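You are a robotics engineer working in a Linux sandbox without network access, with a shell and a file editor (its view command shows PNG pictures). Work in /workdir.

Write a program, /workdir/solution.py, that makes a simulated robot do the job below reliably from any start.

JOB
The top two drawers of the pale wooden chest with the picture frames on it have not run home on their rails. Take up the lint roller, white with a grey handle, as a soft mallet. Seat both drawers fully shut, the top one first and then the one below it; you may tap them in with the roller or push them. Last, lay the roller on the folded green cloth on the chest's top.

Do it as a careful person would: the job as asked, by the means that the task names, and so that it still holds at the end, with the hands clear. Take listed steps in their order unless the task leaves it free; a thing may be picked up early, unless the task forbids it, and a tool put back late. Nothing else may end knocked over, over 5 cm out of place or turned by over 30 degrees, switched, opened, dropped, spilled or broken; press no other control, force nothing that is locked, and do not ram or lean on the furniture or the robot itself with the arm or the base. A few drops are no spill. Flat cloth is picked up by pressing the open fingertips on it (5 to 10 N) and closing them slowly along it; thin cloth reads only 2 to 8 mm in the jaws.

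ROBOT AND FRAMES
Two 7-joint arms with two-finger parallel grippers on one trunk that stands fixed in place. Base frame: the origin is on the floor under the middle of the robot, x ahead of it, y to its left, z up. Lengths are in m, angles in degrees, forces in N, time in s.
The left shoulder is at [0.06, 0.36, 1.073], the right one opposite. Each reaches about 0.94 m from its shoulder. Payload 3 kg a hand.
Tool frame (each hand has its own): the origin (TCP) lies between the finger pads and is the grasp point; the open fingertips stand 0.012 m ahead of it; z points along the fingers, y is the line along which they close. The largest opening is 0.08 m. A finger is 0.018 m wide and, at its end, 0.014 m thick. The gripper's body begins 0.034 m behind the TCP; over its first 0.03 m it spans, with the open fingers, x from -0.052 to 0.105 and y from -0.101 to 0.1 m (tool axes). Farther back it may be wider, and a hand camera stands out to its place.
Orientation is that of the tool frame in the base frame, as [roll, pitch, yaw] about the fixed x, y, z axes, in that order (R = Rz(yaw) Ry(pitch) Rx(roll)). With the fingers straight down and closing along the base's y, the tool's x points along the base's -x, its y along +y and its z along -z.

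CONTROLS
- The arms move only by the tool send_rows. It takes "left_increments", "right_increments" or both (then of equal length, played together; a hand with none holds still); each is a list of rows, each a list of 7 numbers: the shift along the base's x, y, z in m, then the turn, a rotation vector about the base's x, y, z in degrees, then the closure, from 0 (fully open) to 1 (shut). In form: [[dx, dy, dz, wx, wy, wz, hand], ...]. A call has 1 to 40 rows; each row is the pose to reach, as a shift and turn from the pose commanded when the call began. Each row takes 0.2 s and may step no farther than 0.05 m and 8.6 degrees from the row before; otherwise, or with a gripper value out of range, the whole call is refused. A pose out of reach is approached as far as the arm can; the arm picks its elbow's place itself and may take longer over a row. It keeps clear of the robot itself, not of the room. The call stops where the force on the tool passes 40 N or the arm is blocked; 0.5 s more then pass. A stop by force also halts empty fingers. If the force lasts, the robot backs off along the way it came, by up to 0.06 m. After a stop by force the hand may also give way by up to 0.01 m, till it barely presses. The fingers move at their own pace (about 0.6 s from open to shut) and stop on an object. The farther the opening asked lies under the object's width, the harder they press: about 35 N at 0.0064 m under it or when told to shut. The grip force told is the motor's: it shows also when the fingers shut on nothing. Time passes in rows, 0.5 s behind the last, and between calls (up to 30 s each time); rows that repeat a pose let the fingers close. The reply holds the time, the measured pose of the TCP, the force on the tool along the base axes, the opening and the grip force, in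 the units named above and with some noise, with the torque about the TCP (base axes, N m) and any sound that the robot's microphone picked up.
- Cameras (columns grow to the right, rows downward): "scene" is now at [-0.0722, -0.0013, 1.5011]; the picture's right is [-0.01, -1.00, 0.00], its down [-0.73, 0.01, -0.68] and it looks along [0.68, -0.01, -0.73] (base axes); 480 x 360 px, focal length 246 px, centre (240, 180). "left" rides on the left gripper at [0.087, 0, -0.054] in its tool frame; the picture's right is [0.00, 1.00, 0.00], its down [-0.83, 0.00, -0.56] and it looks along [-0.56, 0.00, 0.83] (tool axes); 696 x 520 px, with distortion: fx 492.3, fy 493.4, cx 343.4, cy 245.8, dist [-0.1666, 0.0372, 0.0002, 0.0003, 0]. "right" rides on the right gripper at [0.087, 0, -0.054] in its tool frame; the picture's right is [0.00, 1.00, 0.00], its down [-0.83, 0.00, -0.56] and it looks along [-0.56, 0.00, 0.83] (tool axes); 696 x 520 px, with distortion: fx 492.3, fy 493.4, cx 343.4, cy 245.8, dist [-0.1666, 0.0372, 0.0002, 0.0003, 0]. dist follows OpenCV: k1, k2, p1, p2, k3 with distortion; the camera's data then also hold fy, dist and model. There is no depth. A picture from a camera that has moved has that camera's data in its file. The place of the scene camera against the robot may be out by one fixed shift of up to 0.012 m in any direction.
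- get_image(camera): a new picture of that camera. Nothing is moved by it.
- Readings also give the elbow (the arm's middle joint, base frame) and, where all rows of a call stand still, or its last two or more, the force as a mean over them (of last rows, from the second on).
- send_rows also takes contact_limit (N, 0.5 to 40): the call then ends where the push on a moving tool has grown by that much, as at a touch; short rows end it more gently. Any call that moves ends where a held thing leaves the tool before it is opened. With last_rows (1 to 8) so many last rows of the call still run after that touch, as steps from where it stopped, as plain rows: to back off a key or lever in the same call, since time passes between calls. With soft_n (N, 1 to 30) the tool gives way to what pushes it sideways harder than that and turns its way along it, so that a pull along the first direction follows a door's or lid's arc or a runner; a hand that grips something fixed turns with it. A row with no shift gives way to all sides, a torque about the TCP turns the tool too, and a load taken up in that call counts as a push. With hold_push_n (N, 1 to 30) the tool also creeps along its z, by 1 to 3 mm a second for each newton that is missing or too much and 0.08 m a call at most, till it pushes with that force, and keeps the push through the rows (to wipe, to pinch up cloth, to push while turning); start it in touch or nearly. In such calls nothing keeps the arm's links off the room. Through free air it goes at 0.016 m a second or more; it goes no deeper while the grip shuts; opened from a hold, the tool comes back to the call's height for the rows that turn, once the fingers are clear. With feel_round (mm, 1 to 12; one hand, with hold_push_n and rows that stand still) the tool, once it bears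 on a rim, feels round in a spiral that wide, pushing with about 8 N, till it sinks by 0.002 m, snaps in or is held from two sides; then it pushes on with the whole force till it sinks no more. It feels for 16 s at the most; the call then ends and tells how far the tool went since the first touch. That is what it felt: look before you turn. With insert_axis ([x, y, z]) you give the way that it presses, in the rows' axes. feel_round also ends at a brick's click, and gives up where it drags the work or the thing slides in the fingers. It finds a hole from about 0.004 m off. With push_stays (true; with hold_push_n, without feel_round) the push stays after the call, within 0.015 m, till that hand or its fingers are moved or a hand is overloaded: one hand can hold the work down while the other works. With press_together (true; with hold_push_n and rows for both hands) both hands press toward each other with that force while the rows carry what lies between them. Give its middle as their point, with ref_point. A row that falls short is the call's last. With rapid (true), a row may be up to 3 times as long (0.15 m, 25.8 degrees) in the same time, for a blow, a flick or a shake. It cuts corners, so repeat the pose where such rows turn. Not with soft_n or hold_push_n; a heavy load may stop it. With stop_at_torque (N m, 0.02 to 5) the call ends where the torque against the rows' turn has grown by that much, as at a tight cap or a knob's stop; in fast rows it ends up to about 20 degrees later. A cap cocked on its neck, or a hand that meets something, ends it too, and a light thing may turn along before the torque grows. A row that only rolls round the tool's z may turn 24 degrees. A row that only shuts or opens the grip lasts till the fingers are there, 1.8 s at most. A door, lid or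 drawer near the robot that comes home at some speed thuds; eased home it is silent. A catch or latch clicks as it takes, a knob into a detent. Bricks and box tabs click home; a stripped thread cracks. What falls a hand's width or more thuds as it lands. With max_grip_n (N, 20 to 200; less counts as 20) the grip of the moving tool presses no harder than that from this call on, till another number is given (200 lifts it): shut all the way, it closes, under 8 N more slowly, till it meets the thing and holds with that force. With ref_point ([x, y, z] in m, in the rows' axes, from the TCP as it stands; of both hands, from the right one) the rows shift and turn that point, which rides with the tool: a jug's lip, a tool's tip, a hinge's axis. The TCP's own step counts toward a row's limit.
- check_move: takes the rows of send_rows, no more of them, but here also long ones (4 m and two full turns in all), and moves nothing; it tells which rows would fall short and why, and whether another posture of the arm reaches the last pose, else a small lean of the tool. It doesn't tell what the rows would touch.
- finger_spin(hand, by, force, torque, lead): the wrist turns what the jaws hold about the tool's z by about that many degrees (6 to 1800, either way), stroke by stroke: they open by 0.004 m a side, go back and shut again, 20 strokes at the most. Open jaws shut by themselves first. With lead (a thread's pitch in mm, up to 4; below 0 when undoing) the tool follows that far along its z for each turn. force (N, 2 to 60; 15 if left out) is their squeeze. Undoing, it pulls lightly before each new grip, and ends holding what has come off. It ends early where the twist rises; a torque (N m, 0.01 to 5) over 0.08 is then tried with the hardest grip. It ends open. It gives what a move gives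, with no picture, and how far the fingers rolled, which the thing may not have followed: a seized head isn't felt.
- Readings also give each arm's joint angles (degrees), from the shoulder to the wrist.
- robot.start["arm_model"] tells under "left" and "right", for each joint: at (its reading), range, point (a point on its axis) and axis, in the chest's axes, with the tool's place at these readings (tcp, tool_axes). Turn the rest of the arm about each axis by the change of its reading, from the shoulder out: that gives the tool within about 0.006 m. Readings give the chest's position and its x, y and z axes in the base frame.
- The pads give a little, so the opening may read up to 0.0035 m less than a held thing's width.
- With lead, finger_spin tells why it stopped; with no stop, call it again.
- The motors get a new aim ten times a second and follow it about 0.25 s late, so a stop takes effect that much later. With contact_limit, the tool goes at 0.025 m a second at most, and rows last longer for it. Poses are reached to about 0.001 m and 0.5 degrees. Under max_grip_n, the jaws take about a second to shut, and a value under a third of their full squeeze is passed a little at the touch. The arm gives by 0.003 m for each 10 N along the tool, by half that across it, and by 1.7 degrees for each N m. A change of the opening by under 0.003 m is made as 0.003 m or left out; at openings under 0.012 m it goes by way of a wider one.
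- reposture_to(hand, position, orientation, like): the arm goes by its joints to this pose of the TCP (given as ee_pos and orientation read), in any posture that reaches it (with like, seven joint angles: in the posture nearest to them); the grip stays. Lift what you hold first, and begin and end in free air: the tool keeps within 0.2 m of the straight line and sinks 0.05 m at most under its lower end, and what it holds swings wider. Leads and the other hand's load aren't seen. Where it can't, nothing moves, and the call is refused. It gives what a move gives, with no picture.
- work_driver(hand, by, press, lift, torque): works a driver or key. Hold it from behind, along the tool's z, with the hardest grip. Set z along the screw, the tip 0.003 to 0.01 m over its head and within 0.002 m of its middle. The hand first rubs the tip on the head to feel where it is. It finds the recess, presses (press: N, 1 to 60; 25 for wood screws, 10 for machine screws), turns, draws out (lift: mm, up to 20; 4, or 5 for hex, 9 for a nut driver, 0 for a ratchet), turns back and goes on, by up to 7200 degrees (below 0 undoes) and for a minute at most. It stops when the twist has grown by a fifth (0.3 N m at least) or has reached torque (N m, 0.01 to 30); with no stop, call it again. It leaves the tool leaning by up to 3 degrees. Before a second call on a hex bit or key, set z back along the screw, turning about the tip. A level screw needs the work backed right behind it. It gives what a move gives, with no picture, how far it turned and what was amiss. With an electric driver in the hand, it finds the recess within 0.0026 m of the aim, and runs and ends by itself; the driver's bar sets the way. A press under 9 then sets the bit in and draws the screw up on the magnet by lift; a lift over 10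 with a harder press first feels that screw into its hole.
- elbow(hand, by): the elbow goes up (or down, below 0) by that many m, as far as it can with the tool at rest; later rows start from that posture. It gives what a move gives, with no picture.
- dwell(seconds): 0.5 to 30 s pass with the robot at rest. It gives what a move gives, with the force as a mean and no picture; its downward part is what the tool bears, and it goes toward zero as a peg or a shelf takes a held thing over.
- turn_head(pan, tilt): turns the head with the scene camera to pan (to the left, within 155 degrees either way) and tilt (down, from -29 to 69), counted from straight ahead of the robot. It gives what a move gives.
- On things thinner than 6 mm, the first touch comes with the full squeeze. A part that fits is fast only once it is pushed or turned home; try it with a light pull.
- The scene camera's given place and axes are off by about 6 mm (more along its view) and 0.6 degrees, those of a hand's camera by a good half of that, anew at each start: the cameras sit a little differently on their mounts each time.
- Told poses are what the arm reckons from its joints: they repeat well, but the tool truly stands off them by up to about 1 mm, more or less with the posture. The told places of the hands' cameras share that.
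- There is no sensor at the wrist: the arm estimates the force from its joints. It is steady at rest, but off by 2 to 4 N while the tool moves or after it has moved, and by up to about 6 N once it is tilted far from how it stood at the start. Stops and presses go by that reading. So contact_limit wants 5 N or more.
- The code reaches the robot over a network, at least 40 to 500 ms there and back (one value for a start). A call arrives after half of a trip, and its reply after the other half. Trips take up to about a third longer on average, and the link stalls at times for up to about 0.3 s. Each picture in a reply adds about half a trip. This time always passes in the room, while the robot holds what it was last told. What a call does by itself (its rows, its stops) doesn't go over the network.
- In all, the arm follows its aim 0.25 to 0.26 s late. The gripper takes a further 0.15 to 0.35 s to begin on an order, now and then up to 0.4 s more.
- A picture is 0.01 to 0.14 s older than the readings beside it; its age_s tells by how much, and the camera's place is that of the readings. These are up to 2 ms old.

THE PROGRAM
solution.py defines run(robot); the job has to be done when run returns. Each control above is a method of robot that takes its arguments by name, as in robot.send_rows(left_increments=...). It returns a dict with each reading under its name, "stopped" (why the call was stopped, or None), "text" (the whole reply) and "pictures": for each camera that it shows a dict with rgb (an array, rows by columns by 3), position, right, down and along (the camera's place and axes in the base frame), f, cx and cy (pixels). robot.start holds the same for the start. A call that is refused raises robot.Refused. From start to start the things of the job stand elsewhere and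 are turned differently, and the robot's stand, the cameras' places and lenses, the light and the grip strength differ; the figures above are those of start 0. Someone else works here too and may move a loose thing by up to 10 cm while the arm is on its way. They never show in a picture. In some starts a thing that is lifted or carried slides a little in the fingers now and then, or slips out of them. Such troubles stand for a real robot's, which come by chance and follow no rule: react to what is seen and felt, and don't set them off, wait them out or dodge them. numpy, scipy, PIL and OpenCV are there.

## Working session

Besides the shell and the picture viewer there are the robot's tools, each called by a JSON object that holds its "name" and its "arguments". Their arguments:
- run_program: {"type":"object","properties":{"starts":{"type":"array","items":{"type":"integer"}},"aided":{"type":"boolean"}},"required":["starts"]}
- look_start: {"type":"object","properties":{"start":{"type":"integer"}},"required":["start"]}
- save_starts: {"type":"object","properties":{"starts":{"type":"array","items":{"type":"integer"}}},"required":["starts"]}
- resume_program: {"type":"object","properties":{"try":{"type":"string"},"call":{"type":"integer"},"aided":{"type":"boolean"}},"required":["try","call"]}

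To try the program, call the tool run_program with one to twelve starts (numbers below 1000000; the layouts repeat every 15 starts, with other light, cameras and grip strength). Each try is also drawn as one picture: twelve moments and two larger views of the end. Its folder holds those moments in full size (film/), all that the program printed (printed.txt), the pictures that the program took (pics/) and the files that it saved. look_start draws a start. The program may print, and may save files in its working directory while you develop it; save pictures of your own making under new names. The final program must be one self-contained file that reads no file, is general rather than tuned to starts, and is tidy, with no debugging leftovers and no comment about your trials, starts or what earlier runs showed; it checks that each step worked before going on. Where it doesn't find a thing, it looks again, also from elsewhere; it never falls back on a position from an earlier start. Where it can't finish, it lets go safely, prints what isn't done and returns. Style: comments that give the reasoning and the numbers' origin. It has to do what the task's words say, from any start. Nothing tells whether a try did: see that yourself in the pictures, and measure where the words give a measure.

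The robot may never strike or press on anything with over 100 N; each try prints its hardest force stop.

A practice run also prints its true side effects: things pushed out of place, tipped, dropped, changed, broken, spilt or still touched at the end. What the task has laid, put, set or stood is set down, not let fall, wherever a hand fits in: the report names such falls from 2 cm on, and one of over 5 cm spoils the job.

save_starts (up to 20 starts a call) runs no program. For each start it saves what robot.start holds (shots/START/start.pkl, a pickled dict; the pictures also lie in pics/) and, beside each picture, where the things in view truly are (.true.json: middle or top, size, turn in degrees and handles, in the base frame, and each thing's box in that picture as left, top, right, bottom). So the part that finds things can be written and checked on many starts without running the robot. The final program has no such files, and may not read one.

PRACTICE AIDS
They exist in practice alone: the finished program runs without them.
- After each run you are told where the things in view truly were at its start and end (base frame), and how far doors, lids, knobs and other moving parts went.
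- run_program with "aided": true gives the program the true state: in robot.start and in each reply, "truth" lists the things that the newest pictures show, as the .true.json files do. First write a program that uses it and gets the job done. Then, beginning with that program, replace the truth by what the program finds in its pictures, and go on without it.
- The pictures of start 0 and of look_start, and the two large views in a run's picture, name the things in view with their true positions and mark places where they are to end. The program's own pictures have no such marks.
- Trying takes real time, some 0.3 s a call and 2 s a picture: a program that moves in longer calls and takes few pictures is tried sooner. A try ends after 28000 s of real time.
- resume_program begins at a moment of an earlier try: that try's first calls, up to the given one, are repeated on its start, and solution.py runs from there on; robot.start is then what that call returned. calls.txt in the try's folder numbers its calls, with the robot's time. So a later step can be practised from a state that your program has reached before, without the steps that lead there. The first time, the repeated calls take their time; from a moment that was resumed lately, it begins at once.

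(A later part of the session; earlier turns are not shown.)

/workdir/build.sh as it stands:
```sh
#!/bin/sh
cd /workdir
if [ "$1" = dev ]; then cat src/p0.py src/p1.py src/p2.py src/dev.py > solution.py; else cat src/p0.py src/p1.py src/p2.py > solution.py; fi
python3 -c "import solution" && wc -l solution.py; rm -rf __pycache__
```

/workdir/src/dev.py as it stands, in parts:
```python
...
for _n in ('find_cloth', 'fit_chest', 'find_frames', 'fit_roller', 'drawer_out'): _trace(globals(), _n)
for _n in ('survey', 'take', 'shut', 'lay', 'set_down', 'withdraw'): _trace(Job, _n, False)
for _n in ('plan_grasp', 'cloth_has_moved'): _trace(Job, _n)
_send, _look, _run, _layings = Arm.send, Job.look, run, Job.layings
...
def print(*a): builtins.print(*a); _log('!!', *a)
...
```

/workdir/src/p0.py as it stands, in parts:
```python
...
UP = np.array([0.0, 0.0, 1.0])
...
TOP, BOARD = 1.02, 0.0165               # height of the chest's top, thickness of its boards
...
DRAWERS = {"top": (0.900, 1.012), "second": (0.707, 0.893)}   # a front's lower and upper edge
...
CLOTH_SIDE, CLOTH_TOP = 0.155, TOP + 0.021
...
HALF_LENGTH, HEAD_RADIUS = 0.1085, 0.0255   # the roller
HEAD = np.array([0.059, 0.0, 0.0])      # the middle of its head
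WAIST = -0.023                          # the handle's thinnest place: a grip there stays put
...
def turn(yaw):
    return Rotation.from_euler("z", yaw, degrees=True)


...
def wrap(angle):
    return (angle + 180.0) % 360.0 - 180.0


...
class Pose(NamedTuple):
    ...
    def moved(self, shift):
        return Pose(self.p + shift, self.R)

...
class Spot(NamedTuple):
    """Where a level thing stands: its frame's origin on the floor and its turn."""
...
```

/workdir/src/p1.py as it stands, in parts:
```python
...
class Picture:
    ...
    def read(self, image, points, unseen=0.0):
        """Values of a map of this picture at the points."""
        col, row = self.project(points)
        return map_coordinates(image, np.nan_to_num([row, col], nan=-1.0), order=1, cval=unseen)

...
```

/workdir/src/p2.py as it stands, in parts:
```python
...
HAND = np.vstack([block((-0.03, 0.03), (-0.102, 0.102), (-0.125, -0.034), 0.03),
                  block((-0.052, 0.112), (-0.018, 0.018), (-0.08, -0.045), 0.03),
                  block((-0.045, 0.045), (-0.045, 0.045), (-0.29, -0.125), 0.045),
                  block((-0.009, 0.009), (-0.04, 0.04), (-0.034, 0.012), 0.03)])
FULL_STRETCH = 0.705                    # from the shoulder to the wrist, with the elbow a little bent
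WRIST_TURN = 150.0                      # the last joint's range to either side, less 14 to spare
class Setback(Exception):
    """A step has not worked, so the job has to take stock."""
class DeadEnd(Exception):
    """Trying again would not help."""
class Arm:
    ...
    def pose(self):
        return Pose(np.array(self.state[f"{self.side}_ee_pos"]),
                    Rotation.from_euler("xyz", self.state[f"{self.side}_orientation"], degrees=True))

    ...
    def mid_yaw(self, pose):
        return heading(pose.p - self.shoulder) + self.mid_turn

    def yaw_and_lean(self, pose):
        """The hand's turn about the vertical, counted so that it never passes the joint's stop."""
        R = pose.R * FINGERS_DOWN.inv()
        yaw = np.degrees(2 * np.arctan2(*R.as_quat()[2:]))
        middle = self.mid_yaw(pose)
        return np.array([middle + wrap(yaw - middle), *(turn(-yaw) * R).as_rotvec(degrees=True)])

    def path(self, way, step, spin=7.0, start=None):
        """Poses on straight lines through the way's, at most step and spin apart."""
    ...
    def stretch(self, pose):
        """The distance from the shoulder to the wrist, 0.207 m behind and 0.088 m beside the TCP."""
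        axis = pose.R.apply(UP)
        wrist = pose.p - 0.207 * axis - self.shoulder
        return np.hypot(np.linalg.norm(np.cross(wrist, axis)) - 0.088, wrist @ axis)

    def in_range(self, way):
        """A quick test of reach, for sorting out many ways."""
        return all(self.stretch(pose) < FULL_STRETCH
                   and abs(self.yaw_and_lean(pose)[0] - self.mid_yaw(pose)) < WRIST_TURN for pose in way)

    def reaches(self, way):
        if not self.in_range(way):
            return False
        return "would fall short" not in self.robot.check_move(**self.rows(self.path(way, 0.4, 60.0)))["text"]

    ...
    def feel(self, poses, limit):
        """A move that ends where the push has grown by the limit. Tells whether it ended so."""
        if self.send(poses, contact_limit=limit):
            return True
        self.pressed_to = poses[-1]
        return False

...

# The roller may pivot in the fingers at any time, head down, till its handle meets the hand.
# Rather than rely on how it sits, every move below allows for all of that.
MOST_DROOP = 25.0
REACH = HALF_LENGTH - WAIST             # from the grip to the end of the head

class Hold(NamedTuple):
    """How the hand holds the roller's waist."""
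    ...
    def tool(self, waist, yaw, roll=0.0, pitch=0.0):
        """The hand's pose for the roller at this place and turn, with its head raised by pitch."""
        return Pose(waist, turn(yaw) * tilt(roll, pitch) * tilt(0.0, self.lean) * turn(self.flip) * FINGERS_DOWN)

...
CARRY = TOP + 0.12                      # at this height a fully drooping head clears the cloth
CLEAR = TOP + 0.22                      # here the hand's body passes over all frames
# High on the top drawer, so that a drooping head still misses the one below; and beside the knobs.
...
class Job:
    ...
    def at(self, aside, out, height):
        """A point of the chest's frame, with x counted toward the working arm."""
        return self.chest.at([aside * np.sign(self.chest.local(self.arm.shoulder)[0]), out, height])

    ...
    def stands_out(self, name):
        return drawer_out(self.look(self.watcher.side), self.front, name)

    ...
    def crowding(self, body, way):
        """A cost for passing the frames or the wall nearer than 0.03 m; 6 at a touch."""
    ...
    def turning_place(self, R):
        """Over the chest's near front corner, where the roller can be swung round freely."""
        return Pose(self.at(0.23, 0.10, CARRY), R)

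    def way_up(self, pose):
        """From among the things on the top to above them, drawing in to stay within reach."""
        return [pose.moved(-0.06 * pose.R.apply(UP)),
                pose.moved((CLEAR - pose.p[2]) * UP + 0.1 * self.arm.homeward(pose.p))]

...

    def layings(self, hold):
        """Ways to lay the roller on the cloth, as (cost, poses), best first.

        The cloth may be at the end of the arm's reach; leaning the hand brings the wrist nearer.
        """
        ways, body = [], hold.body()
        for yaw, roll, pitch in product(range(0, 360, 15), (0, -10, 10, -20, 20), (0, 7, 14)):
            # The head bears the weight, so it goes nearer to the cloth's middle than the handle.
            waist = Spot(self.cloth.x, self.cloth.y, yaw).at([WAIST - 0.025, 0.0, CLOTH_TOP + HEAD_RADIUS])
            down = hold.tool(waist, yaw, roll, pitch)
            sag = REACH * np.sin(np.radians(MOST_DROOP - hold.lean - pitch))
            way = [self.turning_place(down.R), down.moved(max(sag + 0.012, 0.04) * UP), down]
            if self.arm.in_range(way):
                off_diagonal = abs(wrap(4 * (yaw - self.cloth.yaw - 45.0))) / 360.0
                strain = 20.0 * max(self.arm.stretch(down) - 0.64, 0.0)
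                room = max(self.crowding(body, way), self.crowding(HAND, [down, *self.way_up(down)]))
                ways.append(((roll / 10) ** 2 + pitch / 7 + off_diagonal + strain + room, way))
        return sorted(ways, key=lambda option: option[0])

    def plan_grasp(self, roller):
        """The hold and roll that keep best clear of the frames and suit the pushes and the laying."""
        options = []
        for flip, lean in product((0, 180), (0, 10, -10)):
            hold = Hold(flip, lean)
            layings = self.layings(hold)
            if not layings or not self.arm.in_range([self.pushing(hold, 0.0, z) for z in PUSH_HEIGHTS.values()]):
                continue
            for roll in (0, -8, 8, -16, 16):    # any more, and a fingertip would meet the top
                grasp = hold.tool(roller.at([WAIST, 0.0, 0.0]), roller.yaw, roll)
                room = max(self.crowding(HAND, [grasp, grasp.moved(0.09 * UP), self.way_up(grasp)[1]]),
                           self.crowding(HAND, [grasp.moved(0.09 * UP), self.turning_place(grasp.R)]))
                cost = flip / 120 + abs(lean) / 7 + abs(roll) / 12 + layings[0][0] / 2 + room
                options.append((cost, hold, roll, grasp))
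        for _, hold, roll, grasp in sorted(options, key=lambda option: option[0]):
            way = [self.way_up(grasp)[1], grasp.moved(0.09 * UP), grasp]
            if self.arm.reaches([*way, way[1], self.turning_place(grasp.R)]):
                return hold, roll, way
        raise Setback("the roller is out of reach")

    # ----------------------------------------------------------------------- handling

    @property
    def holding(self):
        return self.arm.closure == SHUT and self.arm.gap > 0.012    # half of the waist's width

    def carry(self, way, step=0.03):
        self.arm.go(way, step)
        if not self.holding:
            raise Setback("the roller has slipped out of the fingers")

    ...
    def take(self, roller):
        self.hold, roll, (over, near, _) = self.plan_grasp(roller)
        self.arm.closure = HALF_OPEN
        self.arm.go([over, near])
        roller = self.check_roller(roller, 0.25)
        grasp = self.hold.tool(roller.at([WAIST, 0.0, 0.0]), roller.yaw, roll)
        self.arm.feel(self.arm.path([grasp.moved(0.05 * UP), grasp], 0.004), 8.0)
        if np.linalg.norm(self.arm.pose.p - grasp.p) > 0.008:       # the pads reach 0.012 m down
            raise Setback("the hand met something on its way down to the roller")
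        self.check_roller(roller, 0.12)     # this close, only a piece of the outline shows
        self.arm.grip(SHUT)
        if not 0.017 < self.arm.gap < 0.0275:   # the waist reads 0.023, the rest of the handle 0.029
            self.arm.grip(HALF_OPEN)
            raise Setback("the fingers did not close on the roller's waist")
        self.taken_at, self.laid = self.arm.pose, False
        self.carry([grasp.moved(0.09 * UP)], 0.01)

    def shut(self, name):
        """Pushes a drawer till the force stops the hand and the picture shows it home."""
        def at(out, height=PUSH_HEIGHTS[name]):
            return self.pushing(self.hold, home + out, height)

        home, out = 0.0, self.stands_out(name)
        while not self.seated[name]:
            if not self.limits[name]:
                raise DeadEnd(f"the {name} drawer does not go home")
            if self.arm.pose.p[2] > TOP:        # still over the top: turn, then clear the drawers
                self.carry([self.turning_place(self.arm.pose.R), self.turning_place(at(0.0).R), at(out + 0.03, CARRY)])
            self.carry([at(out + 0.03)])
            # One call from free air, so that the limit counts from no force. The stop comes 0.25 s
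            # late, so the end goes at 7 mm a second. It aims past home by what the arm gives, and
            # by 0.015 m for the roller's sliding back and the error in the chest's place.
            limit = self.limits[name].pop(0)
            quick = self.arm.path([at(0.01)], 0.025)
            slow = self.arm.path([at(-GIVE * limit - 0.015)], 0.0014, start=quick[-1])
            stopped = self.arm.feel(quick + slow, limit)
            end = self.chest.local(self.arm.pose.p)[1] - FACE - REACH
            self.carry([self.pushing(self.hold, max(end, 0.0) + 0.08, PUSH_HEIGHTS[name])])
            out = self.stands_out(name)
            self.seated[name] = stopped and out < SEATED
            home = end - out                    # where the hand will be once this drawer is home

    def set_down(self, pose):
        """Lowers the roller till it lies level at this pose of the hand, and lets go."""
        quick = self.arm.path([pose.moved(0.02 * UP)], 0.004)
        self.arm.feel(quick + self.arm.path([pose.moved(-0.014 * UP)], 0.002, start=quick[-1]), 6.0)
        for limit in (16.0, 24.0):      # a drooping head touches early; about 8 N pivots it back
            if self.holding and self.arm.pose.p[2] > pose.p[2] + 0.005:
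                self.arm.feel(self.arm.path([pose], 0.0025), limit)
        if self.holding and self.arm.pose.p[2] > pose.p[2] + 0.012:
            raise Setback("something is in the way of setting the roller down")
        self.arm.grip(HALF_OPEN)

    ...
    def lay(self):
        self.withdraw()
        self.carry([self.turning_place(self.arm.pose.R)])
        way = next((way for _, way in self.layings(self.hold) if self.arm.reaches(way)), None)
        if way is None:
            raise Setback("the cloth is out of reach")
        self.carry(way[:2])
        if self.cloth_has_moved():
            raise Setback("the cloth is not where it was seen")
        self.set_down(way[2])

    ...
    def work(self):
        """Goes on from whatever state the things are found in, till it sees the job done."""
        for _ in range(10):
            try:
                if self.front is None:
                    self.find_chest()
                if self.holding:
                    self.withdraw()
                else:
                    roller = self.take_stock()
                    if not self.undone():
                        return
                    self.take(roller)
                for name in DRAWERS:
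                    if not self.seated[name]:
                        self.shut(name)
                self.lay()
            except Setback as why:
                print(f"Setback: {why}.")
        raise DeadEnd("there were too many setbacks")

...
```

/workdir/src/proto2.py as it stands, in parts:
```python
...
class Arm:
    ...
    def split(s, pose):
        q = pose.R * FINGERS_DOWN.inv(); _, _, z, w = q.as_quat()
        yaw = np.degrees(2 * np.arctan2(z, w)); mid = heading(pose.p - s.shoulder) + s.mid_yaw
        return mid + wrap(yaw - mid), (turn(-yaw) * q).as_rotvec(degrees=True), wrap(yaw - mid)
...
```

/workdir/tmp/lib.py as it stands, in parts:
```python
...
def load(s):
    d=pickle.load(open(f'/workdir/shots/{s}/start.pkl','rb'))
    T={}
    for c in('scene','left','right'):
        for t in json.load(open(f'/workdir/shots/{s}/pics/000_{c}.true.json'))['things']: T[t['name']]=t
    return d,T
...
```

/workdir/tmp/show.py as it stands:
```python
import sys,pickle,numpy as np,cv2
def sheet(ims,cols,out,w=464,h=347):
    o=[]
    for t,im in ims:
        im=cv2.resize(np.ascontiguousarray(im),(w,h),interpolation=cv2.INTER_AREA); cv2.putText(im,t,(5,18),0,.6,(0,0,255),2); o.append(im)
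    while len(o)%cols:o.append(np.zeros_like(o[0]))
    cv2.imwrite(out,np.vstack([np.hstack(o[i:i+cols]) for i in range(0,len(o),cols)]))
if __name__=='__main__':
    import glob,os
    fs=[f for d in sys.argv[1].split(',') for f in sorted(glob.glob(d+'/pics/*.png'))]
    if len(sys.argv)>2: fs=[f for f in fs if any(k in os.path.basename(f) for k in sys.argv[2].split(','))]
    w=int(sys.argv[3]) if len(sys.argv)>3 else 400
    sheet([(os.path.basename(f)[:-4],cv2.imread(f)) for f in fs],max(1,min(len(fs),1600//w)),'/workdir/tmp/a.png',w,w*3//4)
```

```bash
cd /workdir && python3 - <<'EOF'
import pickle
d=pickle.load(open('shots/7/start.pkl','rb'))
for s in ('left','right'): print(d['arm_model'][s]['range'])
EOF
python3 - <<'EOF'
s = open('/workdir/src/p2.py').read()
def rep(a, b, n=1):
    global s
    assert s.count(a) == n, (a, s.count(a))
    s = s.replace(a, b)

rep('''# The roller may pivot in the fingers at any time, head down, till its handle meets the hand.
# Rather than rely on how it sits, every move below allows for all of that.
MOST_DROOP = 25.0
''', '''# The roller may pivot in the fingers at any time, head down, till its handle meets the hand's
# camera. Rather than rely on how it sits, every move below allows for all of that. Held the other
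# way round it could pivot twice as far, so that hold only serves to turn it where it lies.
MOST_DROOP = 25.0
''')
rep('''    def in_range(self, way):
        """A quick test of reach, for sorting out many ways."""
        return all(self.stretch(pose) < FULL_STRETCH
                   and abs(self.yaw_and_lean(pose)[0] - self.mid_yaw(pose)) < WRIST_TURN for pose in way)
''', '''    def twist(self, pose):
        """How far the last joint is from the middle of its range."""
        return abs(self.yaw_and_lean(pose)[0] - self.mid_yaw(pose))

    def in_range(self, way):
        """A quick test of reach, for sorting out many ways."""
        return all(self.stretch(pose) < FULL_STRETCH and self.twist(pose) < WRIST_TURN for pose in way)
''')
rep('''CLEAR = TOP + 0.22 ''', '''SKIM = 0.015                            # lifted so, the fingers and the handle clear the cloth
CLEAR = TOP + 0.22 ''')
a = s.index('    def layings(self, hold):'); b = s.index('    # ----------------------------------------------------------------------- handling')
s = s[:a] + '''    def layings(self, hold):
        """Ways to lay the roller on the cloth, as (cost, poses), best first.

        The cloth may be at the end of the arm's reach; leaning the hand brings the wrist nearer.
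        """
        ways, body = [], hold.body()
        for yaw, roll, pitch, back in product(range(0, 360, 15), (0, -10, 10, -20, 20), (0, 7, 14), (0.025, 0.05)):
            # The head bears the weight, so it goes nearer to the cloth's middle than the handle.
            waist = Spot(self.cloth.x, self.cloth.y, yaw).at([WAIST - back, 0.0, CLOTH_TOP + HEAD_RADIUS])
            down = hold.tool(waist, yaw, roll, pitch)
            sag = REACH * np.sin(np.radians(MOST_DROOP - hold.lean - pitch))
            way = [self.turning_place(down.R), down.moved(max(sag + 0.015, 0.04) * UP), down]
            if self.arm.in_range(way):
                off_diagonal = abs(wrap(4 * (yaw - self.cloth.yaw - 45.0))) / 360.0
                strain = 20.0 * max(self.arm.stretch(down) - 0.64, 0.0)
                room = max(self.crowding(body, way), self.crowding(HAND, [down, *self.way_up(down)]))
                ways.append(((roll / 10) ** 2 + pitch / 7 + back / 0.0125 + off_diagonal + strain + room, way))
        return sorted(ways, key=lambda option: option[0])

    def swings(self, hold, roll, roller):
        """Ways to turn the roller about its head till it can be held the right way round."""
        ways, head = [], roller.at(HEAD)
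        for by in range(-120, 121, 15):
            yaws = roller.yaw + by * np.linspace(0.0, 1.0, 4)
            waists = [head + turn(yaw).apply([WAIST, 0.0, 0.0] - HEAD) for yaw in yaws]
            way = [hold.tool(waist + SKIM * UP, yaw, roll) for waist, yaw in zip(waists, yaws)]
            again = Hold(0, 0).tool(waists[-1], yaws[-1])
            if self.arm.in_range([*way, again]):
                room = self.crowding(hold.body(), way) + self.crowding(HAND, [again, again.moved(0.09 * UP)])
                ways.append((abs(by) / 90 + max(self.arm.twist(again) - 110.0, 0.0) / 20 + room, way))
        return sorted(ways, key=lambda option: option[0])

    def plan_grasp(self, roller):
        """The hold and roll that keep best clear of the frames and suit what comes after."""
        options = []
        for flip, lean in product((0, 180), (0, 10, -10)):
            hold = Hold(flip, lean)
            layings = self.layings(hold)[:1] if not flip else None
            for roll in (0, -8, 8, -16, 16):    # any more, and a fingertip would meet the top
                grasp = hold.tool(roller.at([WAIST, 0.0, 0.0]), roller.yaw, roll)
                way = [self.way_up(grasp)[1], grasp.moved(0.09 * UP), grasp]
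                onward = [] if flip else [way[1], self.turning_place(grasp.R)]
                if self.arm.in_range(way + onward):
                    effort = flip / 45 + abs(lean) / 7 + abs(roll) / 12 + self.crowding(HAND, way + onward)
                    for cost, _ in self.swings(hold, roll, roller)[:1] if flip else layings:
                        options.append((effort + cost / 2, hold, roll, way, onward))
        for _, hold, roll, way, onward in sorted(options, key=lambda option: option[0]):
            if self.arm.reaches(way + onward):
                return hold, roll, way
        raise Setback("the roller is out of reach")

''' + s[b:]
rep('''        self.taken_at, self.laid = self.arm.pose, False
        self.carry([grasp.moved(0.09 * UP)], 0.01)
''', '''        self.taken_at, self.laid = self.arm.pose, False
        if self.hold.flip:
            self.turn_round(roller, roll)
        else:
            self.carry([grasp.moved(0.09 * UP)], 0.01)

    def turn_round(self, roller, roll):
        """Swings the roller's handle round, just above the top, and lets go again."""
        way = next((way for _, way in self.swings(self.hold, roll, roller) if self.arm.reaches(way)), None)
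        if way:
            self.arm.feel(self.arm.path(way, 0.01, 5.0), 10.0)
        self.set_down(self.arm.pose.moved((self.taken_at.p[2] - self.arm.pose.p[2]) * UP))
''')
rep("quick = self.arm.path([pose.moved(0.02 * UP)], 0.004)", "quick = self.arm.path([pose.moved(SKIM * UP)], 0.004)")
rep('''                    self.take(roller)
                for name in DRAWERS:
                    if not self.seated[name]:
                        self.shut(name)
                self.lay()
''', '''                    self.take(roller)
                if self.holding:
                    for name in DRAWERS:
                        self.shut(name)
                    self.lay()
''')
rep('''        home, out = 0.0, self.stands_out(name)
        while not self.seated[name]:
''', '''        home, out = 0.0, self.stands_out(name)
        while not self.seated[name]:
''')
rep('''            raise Setback("the cloth is out of reach")''', '''            raise DeadEnd("the cloth is out of reach")''')
open('/workdir/src/p2.py', 'w').write(s)
s = open('/workdir/src/dev.py').read()
s = s.replace("'set_down', 'withdraw')", "'set_down', 'withdraw', 'turn_round')").replace("('plan_grasp', 'cloth_has_moved')", "('plan_grasp', 'cloth_has_moved')")
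open('/workdir/src/dev.py', 'w').write(s)
EOF
./build.sh dev
```

```text
[[-164.0, 164.0], [-99.0, 99.0], [-164.0, 164.0], [6.0, 174.0], [-164.0, 164.0], [-33.0, 179.0], [-209.0, 119.0]]
[[-164.0, 164.0], [-99.0, 99.0], [-164.0, 164.0], [6.0, 174.0], [-164.0, 164.0], [-33.0, 179.0], [-209.0, 119.0]]
999 solution.py
```

{"name": "run_program", "arguments": {"starts": [7,6,8,21,14,17]}}

```text
start 7: the program ran to its end; ended at 136 s after 78 calls; force stops 0; side effects: none; picture: runs/009_start7/film.png
truly, at the start (base frame, m): lint roller middle [0.705, -0.073, 1.046], turned -149.0 degrees; top chest drawer middle [0.833, 0.089, 0.944], slid to 0.05 (shut 0.0, open 0.36); fourth chest drawer middle [0.829, 0.093, 0.784], slid to 0.05 (shut 0.0, open 0.36); folded cleaning cloth middle [0.882, -0.178, 1.03], turned -8.0 degrees; photo frame middle [0.844, 0.077, 1.109], turned -93.0 degrees
truly, at the end (base frame, m): lint roller middle [0.86, -0.172, 1.066], turned -1.0 degrees; top chest drawer middle [0.868, 0.054, 0.944], slid to -0.0 (shut 0.0, open 0.36); fourth chest drawer middle [0.864, 0.058, 0.784], slid to -0.0 (shut 0.0, open 0.36); folded cleaning cloth middle [0.882, -0.178, 1.03], turned -8.0 degrees; photo frame middle [0.844, 0.077, 1.109], turned -93.0 degrees
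truly, parts that move: top chest drawer slides from 0 (shut) to 360 (open) mm: 50 at the start, -0 to 50 on the way, -0 at the end; fourth chest drawer slides from 0 (shut) to 360 (open) mm: 50 at the start, -0 to 50 on the way, -0 at the end; window handle turns from 0 (shut) to 90 (open) degrees: 0 at the start, 0 to 0 on the way, 0 at the end; third chest drawer slides from 0 (shut) to 360 (open) mm: 0 at the start, 0 to 0 on the way, 0 at the end
Setback: the roller is not where it was seen.
Both drawers are shut and the roller lies on the cloth.

start 6: the program ran to its end; ended at 139 s after 65 calls; force stops 0; side effects: none; picture: runs/009_start6/film.png
truly, at the start (base frame, m): lint roller middle [0.667, -0.052, 1.046], turned -100.0 degrees; top chest drawer middle [0.833, 0.089, 0.944], slid to 0.05 (shut 0.0, open 0.36); fourth chest drawer middle [0.829, 0.093, 0.784], slid to 0.05 (shut 0.0, open 0.36); folded cleaning cloth middle [0.87, -0.233, 1.03], turned -147.0 degrees; colouring pencil middle [0.803, 0.152, 0.931], turned -136.0 degrees; colouring pencil middle [0.759, 0.098, 0.931], turned -135.0 degrees; photo frame middle [0.907, 0.015, 1.109], turned -93.0 degrees; colouring pencil middle [0.78, 0.111, 0.931], turned -135.0 degrees; colouring pencil middle [0.824, 0.165, 0.931], turned -134.0 degrees; colouring pencil middle [0.746, 0.08, 0.931], turned -136.0 degrees
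truly, at the end (base frame, m): lint roller middle [0.843, -0.235, 1.066], turned 0.0 degrees; top chest drawer middle [0.868, 0.054, 0.944], slid to -0.0 (shut 0.0, open 0.36); fourth chest drawer middle [0.864, 0.058, 0.784], slid to -0.0 (shut 0.0, open 0.36); folded cleaning cloth middle [0.87, -0.233, 1.03], turned -147.0 degrees; photo frame middle [0.907, 0.015, 1.109], turned -93.0 degrees
truly, parts that move: top chest drawer slides from 0 (shut) to 360 (open) mm: 50 at the start, -0 to 50 on the way, -0 at the end; fourth chest drawer slides from 0 (shut) to 360 (open) mm: 50 at the start, -0 to 50 on the way, -0 at the end; third chest drawer slides from 0 (shut) to 360 (open) mm: 0 at the start, 0 to 0 on the way, 0 at the end
Setback: the right hand fell short of its aim.
Both drawers are shut and the roller lies on the cloth.

start 8: the program ran to its end; ended at 133 s after 74 calls; force stops 0; side effects: none; picture: runs/009_start8/film.png
truly, at the start (base frame, m): lint roller middle [0.66, -0.112, 1.046], turned -143.0 degrees; top chest drawer middle [0.833, 0.019, 0.944], slid to 0.05 (shut 0.0, open 0.36); fourth chest drawer middle [0.829, 0.023, 0.784], slid to 0.05 (shut 0.0, open 0.36); folded cleaning cloth middle [0.8, -0.255, 1.03], turned 123.0 degrees; photo frame middle [0.919, -0.068, 1.109], turned -93.0 degrees; colouring pencil middle [0.803, 0.082, 0.931], turned -136.0 degrees; colouring pencil middle [0.759, 0.028, 0.931], turned -135.0 degrees; colouring pencil middle [0.78, 0.04, 0.931], turned -135.0 degrees; colouring pencil middle [0.824, 0.095, 0.931], turned -134.0 degrees; colouring pencil middle [0.746, 0.009, 0.931], turned -136.0 degrees; colouring pencil middle [0.799, 0.051, 0.931], turned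 -134.0 degrees
truly, at the end (base frame, m): lint roller middle [0.772, -0.247, 1.066], turned -15.0 degrees; top chest drawer middle [0.868, -0.017, 0.944], slid to -0.0 (shut 0.0, open 0.36); fourth chest drawer middle [0.864, -0.012, 0.784], slid to -0.0 (shut 0.0, open 0.36); folded cleaning cloth middle [0.8, -0.255, 1.03], turned 123.0 degrees; photo frame middle [0.919, -0.068, 1.109], turned -93.0 degrees
truly, parts that move: top chest drawer slides from 0 (shut) to 360 (open) mm: 50 at the start, -0 to 50 on the way, -0 at the end; fourth chest drawer slides from 0 (shut) to 360 (open) mm: 50 at the start, -0 to 50 on the way, -0 at the end; third chest drawer slides from 0 (shut) to 360 (open) mm: 0 at the start, 0 to 0 on the way, 0 at the end
Both drawers are shut and the roller lies on the cloth.

start 21: the program ran to its end; ended at 125 s after 61 calls; force stops 0; side effects: none; picture: runs/009_start21/film.png
truly, at the start (base frame, m): lint roller middle [0.667, -0.052, 1.046], turned -100.0 degrees; top chest drawer middle [0.833, 0.089, 0.944], slid to 0.05 (shut 0.0, open 0.36); fourth chest drawer middle [0.829, 0.093, 0.784], slid to 0.05 (shut 0.0, open 0.36); folded cleaning cloth middle [0.87, -0.233, 1.03], turned -147.0 degrees; window handle middle [0.781, -0.47, 1.5], turned to 0.0 degrees (shut 0.0, open 90.0)
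truly, at the end (base frame, m): lint roller middle [0.843, -0.228, 1.066], turned -1.0 degrees; top chest drawer middle [0.868, 0.054, 0.944], slid to -0.0 (shut 0.0, open 0.36); fourth chest drawer middle [0.864, 0.058, 0.784], slid to -0.0 (shut 0.0, open 0.36); folded cleaning cloth middle [0.87, -0.233, 1.03], turned -147.0 degrees; photo frame middle [0.907, 0.015, 1.109], turned -93.0 degrees
truly, parts that move: top chest drawer slides from 0 (shut) to 360 (open) mm: 50 at the start, -0 to 50 on the way, -0 at the end; fourth chest drawer slides from 0 (shut) to 360 (open) mm: 50 at the start, -0 to 50 on the way, -0 at the end; window handle turns from 0 (shut) to 90 (open) degrees: 0 at the start, 0 to 0 on the way, 0 at the end; third chest drawer slides from 0 (shut) to 360 (open) mm: 0 at the start, 0 to 0 on the way, 0 at the end
Both drawers are shut and the roller lies on the cloth.

start 14: the program ran to its end; ended at 98 s after 46 calls; force stops 0; side effects: none; picture: runs/009_start14/film.png
truly, at the start (base frame, m): lint roller middle [0.63, -0.099, 1.046], turned -167.0 degrees; top chest drawer middle [0.798, 0.054, 0.944], slid to 0.05 (shut 0.0, open 0.36); fourth chest drawer middle [0.793, 0.058, 0.784], slid to 0.05 (shut 0.0, open 0.36); folded cleaning cloth middle [0.849, -0.297, 1.03], turned -90.0 degrees; photo frame middle [0.881, -0.029, 1.109], turned -93.0 degrees; window handle middle [0.746, -0.505, 1.5], turned to 0.0 degrees (shut 0.0, open 90.0); pinned note middle [0.731, -0.323, 0.867], its own corners [[0.678, -0.306, 0.86], [0.753, -0.361, 0.823], [0.775, -0.359, 0.891], [0.706, -0.29, 0.912]], 39% lying open; colouring pencil middle [0.711, 0.044, 0.931], turned -136.0 degrees; pinned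 note middle [0.606, -0.193, 0.815], its own corners [[0.507, -0.128, 0.698], [0.685, -0.289, 0.701], [0.69, -0.273, 0.939], [0.52, -0.104, 0.931]], 10% lying open
truly, at the end (base frame, m): lint roller middle [0.825, -0.307, 1.066], turned 15.0 degrees; top chest drawer middle [0.833, 0.019, 0.944], slid to -0.0 (shut 0.0, open 0.36); fourth chest drawer middle [0.829, 0.023, 0.784], slid to -0.0 (shut 0.0, open 0.36); folded cleaning cloth middle [0.849, -0.297, 1.03], turned -90.0 degrees; photo frame middle [0.881, -0.029, 1.109], turned -93.0 degrees
truly, parts that move: top chest drawer slides from 0 (shut) to 360 (open) mm: 50 at the start, -0 to 50 on the way, -0 at the end; fourth chest drawer slides from 0 (shut) to 360 (open) mm: 50 at the start, -0 to 50 on the way, -0 at the end; window handle turns from 0 (shut) to 90 (open) degrees: 0 at the start, 0 to 0 on the way, 0 at the end; third chest drawer slides from 0 (shut) to 360 (open) mm: 0 at the start, 0 to 0 on the way, 0 at the end
Both drawers are shut and the roller lies on the cloth.

start 17: the program ran to its end; ended at 221 s after 232 calls; force stops 0; side effects: lint roller on the floor; lint roller was dropped, not set down; picture: runs/009_start17/film.png
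truly, at the start (base frame, m): lint roller middle [0.622, -0.196, 1.046], turned 153.0 degrees; top chest drawer middle [0.762, 0.018, 0.944], slid to 0.05 (shut 0.0, open 0.36); fourth chest drawer middle [0.758, 0.023, 0.784], slid to 0.05 (shut 0.0, open 0.36); folded cleaning cloth middle [0.837, -0.337, 1.03], turned 64.0 degrees; colouring pencil middle [0.732, 0.082, 0.931], turned -136.0 degrees; colouring pencil middle [0.753, 0.094, 0.931], turned -134.0 degrees; colouring pencil middle [0.688, 0.028, 0.931], turned -135.0 degrees; colouring pencil middle [0.709, 0.04, 0.931], turned -135.0 degrees; colouring pencil middle [0.728, 0.05, 0.931], turned -134.0 degrees; colouring pencil middle [0.675, 0.009, 0.931], turned -136.0 degrees; colouring pencil middle [0.779, 0.1, 0.931], turned -134.0 degrees; colouring pencil middle [0.803, 0.137, 0.931], turned -134.0 degrees; colouring pencil middle [0.817, 0.153, 0.931], turned -136.0 degrees; colouring pencil middle [0.801, 0.111, 0.931], turned -134.0 degrees; colouring pencil middle [0.828, 0.172, 0.931], turned -136.0 degrees; photo frame middle [0.838, -0.058, 1.109], turned -93.0 degrees
truly, at the end (base frame, m): top chest drawer middle [0.798, -0.017, 0.944], slid to 0.0 (shut 0.0, open 0.36); fourth chest drawer middle [0.793, -0.013, 0.784], slid to -0.0 (shut 0.0, open 0.36); folded cleaning cloth middle [0.837, -0.337, 1.03], turned 64.0 degrees; photo frame middle [0.838, -0.058, 1.109], turned -93.0 degrees
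truly, parts that move: top chest drawer slides from 0 (shut) to 360 (open) mm: 50 at the start, -0 to 50 on the way, 0 at the end; fourth chest drawer slides from 0 (shut) to 360 (open) mm: 50 at the start, -0 to 50 on the way, -0 at the end; window handle turns from 0 (shut) to 90 (open) degrees: 0 at the start, 0 to 0 on the way, 0 at the end; third chest drawer slides from 0 (shut) to 360 (open) mm: 0 at the start, 0 to 0 on the way, 0 at the end
Setback: the roller is not where it was seen.
Setback: the roller has slipped out of the fingers.
Setback: the roller and the cloth were not both found on the chest.
Setback: the roller and the cloth were not both found on the chest.
Setback: the roller and the cloth were not both found on the chest.
Setback: the roller and the cloth were not both found on the chest.
Setback: the roller and the cloth were not both found on the chest.
Setback: the roller and the cloth were not both found on the chest.
Setback: the roller and the cloth were not both found on the chest.
Setback: the roller and the cloth were not both found on the chest.
Stopped, because there were too many setbacks. Not done: shutting the second drawer, laying the roller on the cloth.
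```

```bash
cd /workdir && cut -c1-230 runs/009_start17/log.txt | sed -n 1,110p | grep -v layings; echo ======; grep -B8 -A8 '!!' runs/009_start6/log.txt | cut -c1-230 | head -40
```

```text
   find_cloth -> S(0.819,-0.332,64.3) 0.7s
   fit_chest -> [303.3997, S(0.686,0.092,45.0)] 1.1s
   fit_chest -> [303.2429, S(0.686,0.092,45.1)] 0.8s
   fit_chest -> [303.3951, S(0.686,0.092,45.0)] 1.1s
   fit_chest -> [303.0994, S(0.686,0.092,45.1)] 1.3s
     l t10.0 n8  p [0.4233, 0.4239, 1.3552] e [0, -1, 0] F [-0.9, -0.9, 0.2] gap 0.08 q7 -50.3 
     r t11.4 n4  p [0.5234, -0.2224, 1.3589] e [0, 1, 0] F [-0.2, -0.4, 0.4] gap 0.08 q7 -1.1 
     pic 0 left
     pic 1 right
   fit_chest -> [186.0716, S(0.690,0.096,44.8)] 0.7s
> survey
> withdraw
     r t13.7 n1  p [0.5273, -0.2217, 1.3585] e [0, -1, 0] F [-2.2, -0.8, 0.9] gap 0.08 q7 -0.9 
     pic 2 right
     pic 3 left
     pic 4 scene
   find_cloth -> S(0.824,-0.332,65.2) 0.1s
   fit_roller -> [P([0.617, -0.194, 1.046],153), 0.7741] 0.1s
   find_frames -> {blue:S(0.791,-0.053,266.5), pink:S(0.927,0.129,274.2), beige:S(0.989,-0.113,265.7)} 1.3s
> take
   plan_grasp -> [(0, 0), 0, [P([0.541, -0.231, 1.24],-27), P([0.638, -0.205, 1.136],-27), P([0.638, -0.205, 1.046],-27)]] 3.0s
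     r t24.5 n25  p [0.6378, -0.2047, 1.1362] e [0, 0, 1] F [-0.6, -0.4, 0.6] gap 0.052 q7 -137.4 
     pic 5 right
   fit_roller -> [P([0.631, -0.186, 1.046],154), 0.7096] 0.2s
!! Setback: the roller is not where it was seen.
> survey
> withdraw
     r t27.3 n10  p [0.5412, -0.2304, 1.2387] e [0, 0, -1] F [1.1, -0.4, 0.4] gap 0.052 q7 -137.1 
     r t31.9 n20  p [0.5276, -0.2205, 1.3586] e [0, 0, 0] F [-0.9, -1.3, -0.3] gap 0.08 q7 -0.8 
     pic 6 right
     pic 7 left
     pic 8 scene
   find_cloth -> S(0.824,-0.332,64.5) 0.1s
   fit_roller -> [P([0.682, -0.127, 1.046],175), 0.6801] 0.1s
   find_frames -> {blue:S(0.790,-0.054,267.0), pink:S(0.927,0.129,274.1), beige:S(0.989,-0.114,266.8)} 1.3s
> take
   plan_grasp -> [(0, 0), -16, [P([0.61, -0.163, 1.24],-5), P([0.705, -0.13, 1.136],-5), P([0.705, -0.13, 1.046],-5)]] 2.9s
     r t43.3 n28  p [0.7045, -0.1301, 1.136] e [0, -1, 0] F [-3.0, -0.1, 0.7] gap 0.052 q7 -163.6 
     pic 9 right
   fit_roller -> [P([0.69, -0.129, 1.046],175), 0.6040] 0.2s
     r t49.0 n24 8.0 p [0.7129, -0.1315, 1.0458] e [0, 0, 0] F [-0.2, -0.1, 0.6] gap 0.052 q7 -166.6 
     pic 10 right
   fit_roller -> [P([0.694, -0.133, 1.046],178), 0.3461] 0.2s
     r t51.0 n6  p [0.7134, -0.131, 1.0465] e [1, 1, 1] F [-1.6, 0.2, -0.7] gap 0.0242 q7 -166.0 
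     r t53.4 n9  p [0.7131, -0.1314, 1.1349] e [0, 0, -1] F [-2.1, -0.7, -2.0] gap 0.0239 q7 -163.4 
> shut top
     pic 11 left
   drawer_out top -> 0.0490 0.0s
     r t62.1 n40  p [0.4563, 0.0041, 1.1395] e [0, 0, 0] F [0.4, 0.3, -0.4] gap 0.023 q7 72.7 
     r t64.2 n8  p [0.4452, 0.1723, 1.1396] e [0, 0, 0] F [0.0, -1.8, -0.6] gap 0.023 q7 106.7 
     r t65.8 n5  p [0.4445, 0.1732, 0.9932] e [0, 1, 1] F [-1.6, -0.9, -0.1] gap 0.023 q7 109.7 
     r t73.5 n34 30.0 p [0.5024, 0.1154, 0.9961] e [-21, 22, 4] F [-4.4, 0.4, 0.8] gap 0.0228 q7 101.0 stopped in row 24 (right hand): the force on the tool changed by as much as was 
     r t74.6 n3  p [0.4448, 0.1728, 0.992] e [1, 0, 0] F [0.3, 0.1, -0.1] gap 0.0228 q7 108.9 
     pic 12 left
   drawer_out top -> 0.0000 0.0s
> shut second
     pic 13 left
   drawer_out second -> 0.0470 0.0s
     r t76.5 n5  p [0.4457, 0.1717, 0.8449] e [-1, 1, 0] F [-2.3, -0.2, 0.9] gap 0.0228 q7 113.0 
     r t86.0 n34 30.0 p [0.5242, 0.0927, 0.8451] e [0, 0, 0] F [-1.5, 1.9, -0.9] gap 0.0221 q7 102.3 
     r t87.3 n4  p [0.4452, 0.1723, 0.8449] e [1, -1, 0] F [-1.3, -0.1, -0.1] gap 0.0221 q7 112.4 
     pic 14 left
   drawer_out second -> -0.0020 0.0s
     r t88.7 n3  p [0.502, 0.115, 0.8458] e [-1, 1, 1] F [0.1, 0.7, -0.6] gap 0.0221 q7 105.5 
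     r t96.4 n33 32.0 p [0.5448, 0.0716, 0.8448] e [-2, 2, 0] F [-5.6, 4.9, 1.6] gap 0.0207 q7 98.6 
     r t98.0 n5  p [0.4448, 0.1729, 0.8443] e [1, 0, -1] F [-1.8, -1.3, -0.5] gap 0.0207 q7 112.2 
     pic 15 left
   drawer_out second -> -0.0020 0.0s
     r t99.5 n4  p [0.5235, 0.0931, 0.8451] e [0, 0, 0] F [-1.2, 0.3, -1.3] gap 0.0177 q7 102.3 
     r t106.4 n34 34.0 p [0.5591, 0.0581, 0.8456] e [-9, 10, 1] F [-2.6, -0.3, 1.1] gap 0.0 q7 98.1 stopped in row 28 (right hand): the held thing left the tool; the commanded pose
     r t108.2 n6  p [0.4446, 0.1723, 0.8441] e [0, -1, -1] F [-0.9, -1.0, 0.7] gap 0.0 q7 111.7 
!! Setback: the roller has slipped out of the fingers.
> survey
> withdraw
     r t110.3 n6  p [0.4443, 0.1731, 0.8448] e [0, 1, 1] F [-0.7, -0.4, 1.1] gap 0.0522 q7 111.6 
     r t113.1 n11  p [0.4302, 0.1869, 1.14] e [0, -1, 0] F [-0.8, -0.1, -1.2] gap 0.0522 q7 105.9 
     r t116.9 n16  p [0.5268, -0.2207, 1.3588] e [-1, 0, 0] F [-0.5, 1.3, 0.4] gap 0.08 q7 -0.6 
     pic 16 right
     pic 17 left
     pic 18 scene
   find_cloth -> S(0.824,-0.333,64.3) 0.1s
   fit_roller -> [P([1.09, -0.15, 1.046],9), 0.1943] 0.1s
     r t119.8 n7  p [0.5438, -0.2596, 1.3588] e [0, 1, 0] F [-0.9, -0.4, 0.2] gap 0.08 q7 -48.1 
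     pic 19 right
     pic 20 left
     pic 21 scene
   find_cloth -> S(0.821,-0.330,64.7) 0.1s
   fit_roller -> [P([1.003, 0.223, 1.046],-138), 0.2033] 0.1s
     r t123.8 n13  p [0.608, -0.1559, 1.3583] e [0, -1, 0] F [-0.8, -1.0, 0.8] gap 0.08 q7 46.6 
     pic 22 right
     pic 23 left
     pic 24 scene
   find_cloth -> S(0.828,-0.330,64.4) 0.1s
   fit_roller -> [P([1.114, -0.167, 1.046],171), 0.1494] 0.1s
     r t127.0 n8  p [0.573, -0.1167, 1.3661] e [0, 0, -1] F [-0.8, 0.5, 0.9] gap 0.08 q7 0.1 
     pic 25 right
     pic 26 left
     pic 27 scene
   find_cloth -> S(0.825,-0.330,63.0) 0.1s
   fit_roller -> [P([0.995, 0.191, 1.046],-141), 0.1784] 0.1s
     pic 28 right
     pic 29 left
     pic 30 scene
   find_cloth -> S(0.826,-0.329,63.4) 0.1s
======
     r t93.7 n5  p [0.5221, 0.2445, 0.8454] e [0, 1, 0] F [0.9, -0.4, 0.0] gap 0.023 q7 104.9 
     r t102.3 n34 30.0 p [0.5824, 0.184, 0.8442] e [-22, 21, -1] F [-0.3, 2.0, -0.5] gap 0.0234 q7 98.7 stopped in row 27 (right hand): the force on the tool changed by as much as was 
     r t103.7 n3  p [0.5244, 0.2413, 0.8453] e [1, -1, 0] F [0.7, -0.4, -0.6] gap 0.0234 q7 105.1 
     pic 15 left
   drawer_out second -> 0.0010 0.0s
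> lay
> withdraw
     r t107.4 n11  p [0.5083, 0.2554, 1.1203] e [-1, -1, -20] F [1.3, -0.6, -1.6] gap 0.0234 q7 101.8 
!! Setback: the right hand fell short of its aim.
> withdraw
     r t110.0 n8  p [0.5385, 0.0733, 1.1398] e [0, 0, 0] F [0.4, 0.6, -0.8] gap 0.0234 q7 90.4 
> shut top
     pic 16 left
   drawer_out top -> 0.0000 0.0s
> shut second
     pic 17 left
   drawer_out second -> 0.0010 0.0s
--
     pic 22 scene
   find_cloth -> S(0.870,-0.238,34.3) 0.1s
   fit_roller -> [P([0.843, -0.236, 1.066],-0), 0.5450] 0.1s
   find_frames -> {blue:S(0.866,0.019,266.3), pink:S(1.005,0.206,272.1), beige:S(0.929,0.203,133.7)} 1.2s
     pic 23 left
   drawer_out top -> 0.0000 0.0s
     pic 24 left
   drawer_out second -> 0.0010 0.0s
!! Both drawers are shut and the roller lies on the cloth.
```

View /workdir/runs/009_start17/film.png

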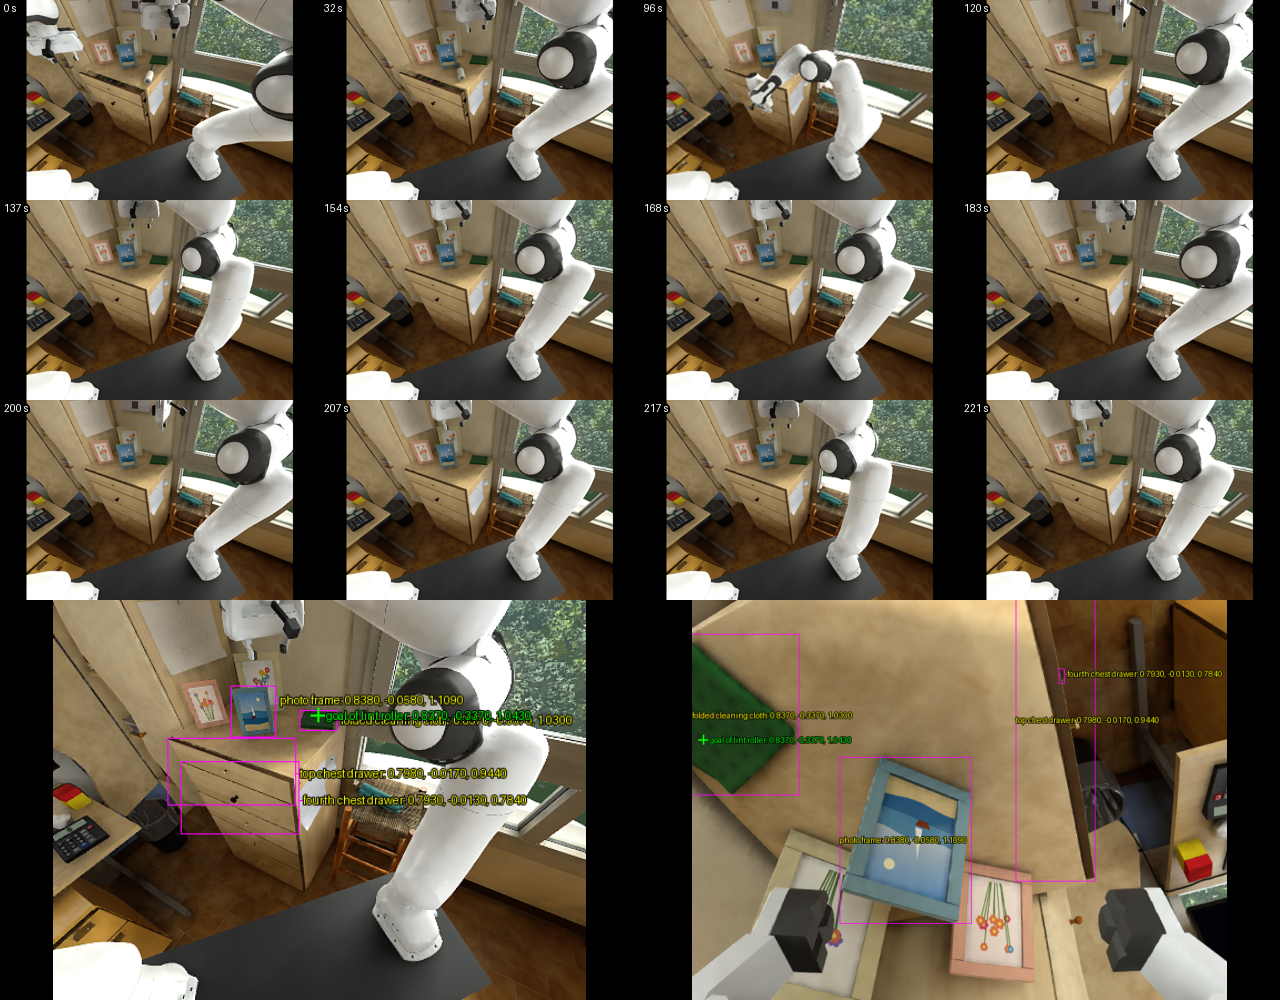

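```bash
cd /workdir/tmp && cat > showk.py <<'EOF'
import sys,pickle,numpy as np,cv2
from show import sheet
P=pickle.load(open(sys.argv[1]+'/pics.pkl','rb'))
ks=[int(k) for k in sys.argv[2].split(',')]
w=int(sys.argv[3]) if len(sys.argv)>3 else 530
sheet([(f'{k} {P[k][0]}',P[k][1]['rgb'][...,::-1]) for k in ks],max(1,min(len(ks),1600//w)),'/workdir/tmp/a.png',w,w*3//4)
EOF
python3 showk.py ../runs/009_start17 10,11,12,13,14,15 530; python3 -c "
import cv2
im=cv2.imread('../runs/009_start17/film/02_96s.png'); print(im.shape)
h,w=im.shape[:2]; c=im[int(h*.25):int(h*.7),int(w*.2):int(w*.6)]; cv2.imwrite('b.png',cv2.resize(c,None,fx=4,fy=4,interpolation=cv2.INTER_CUBIC))"
```

```text
(400, 640, 3)
```

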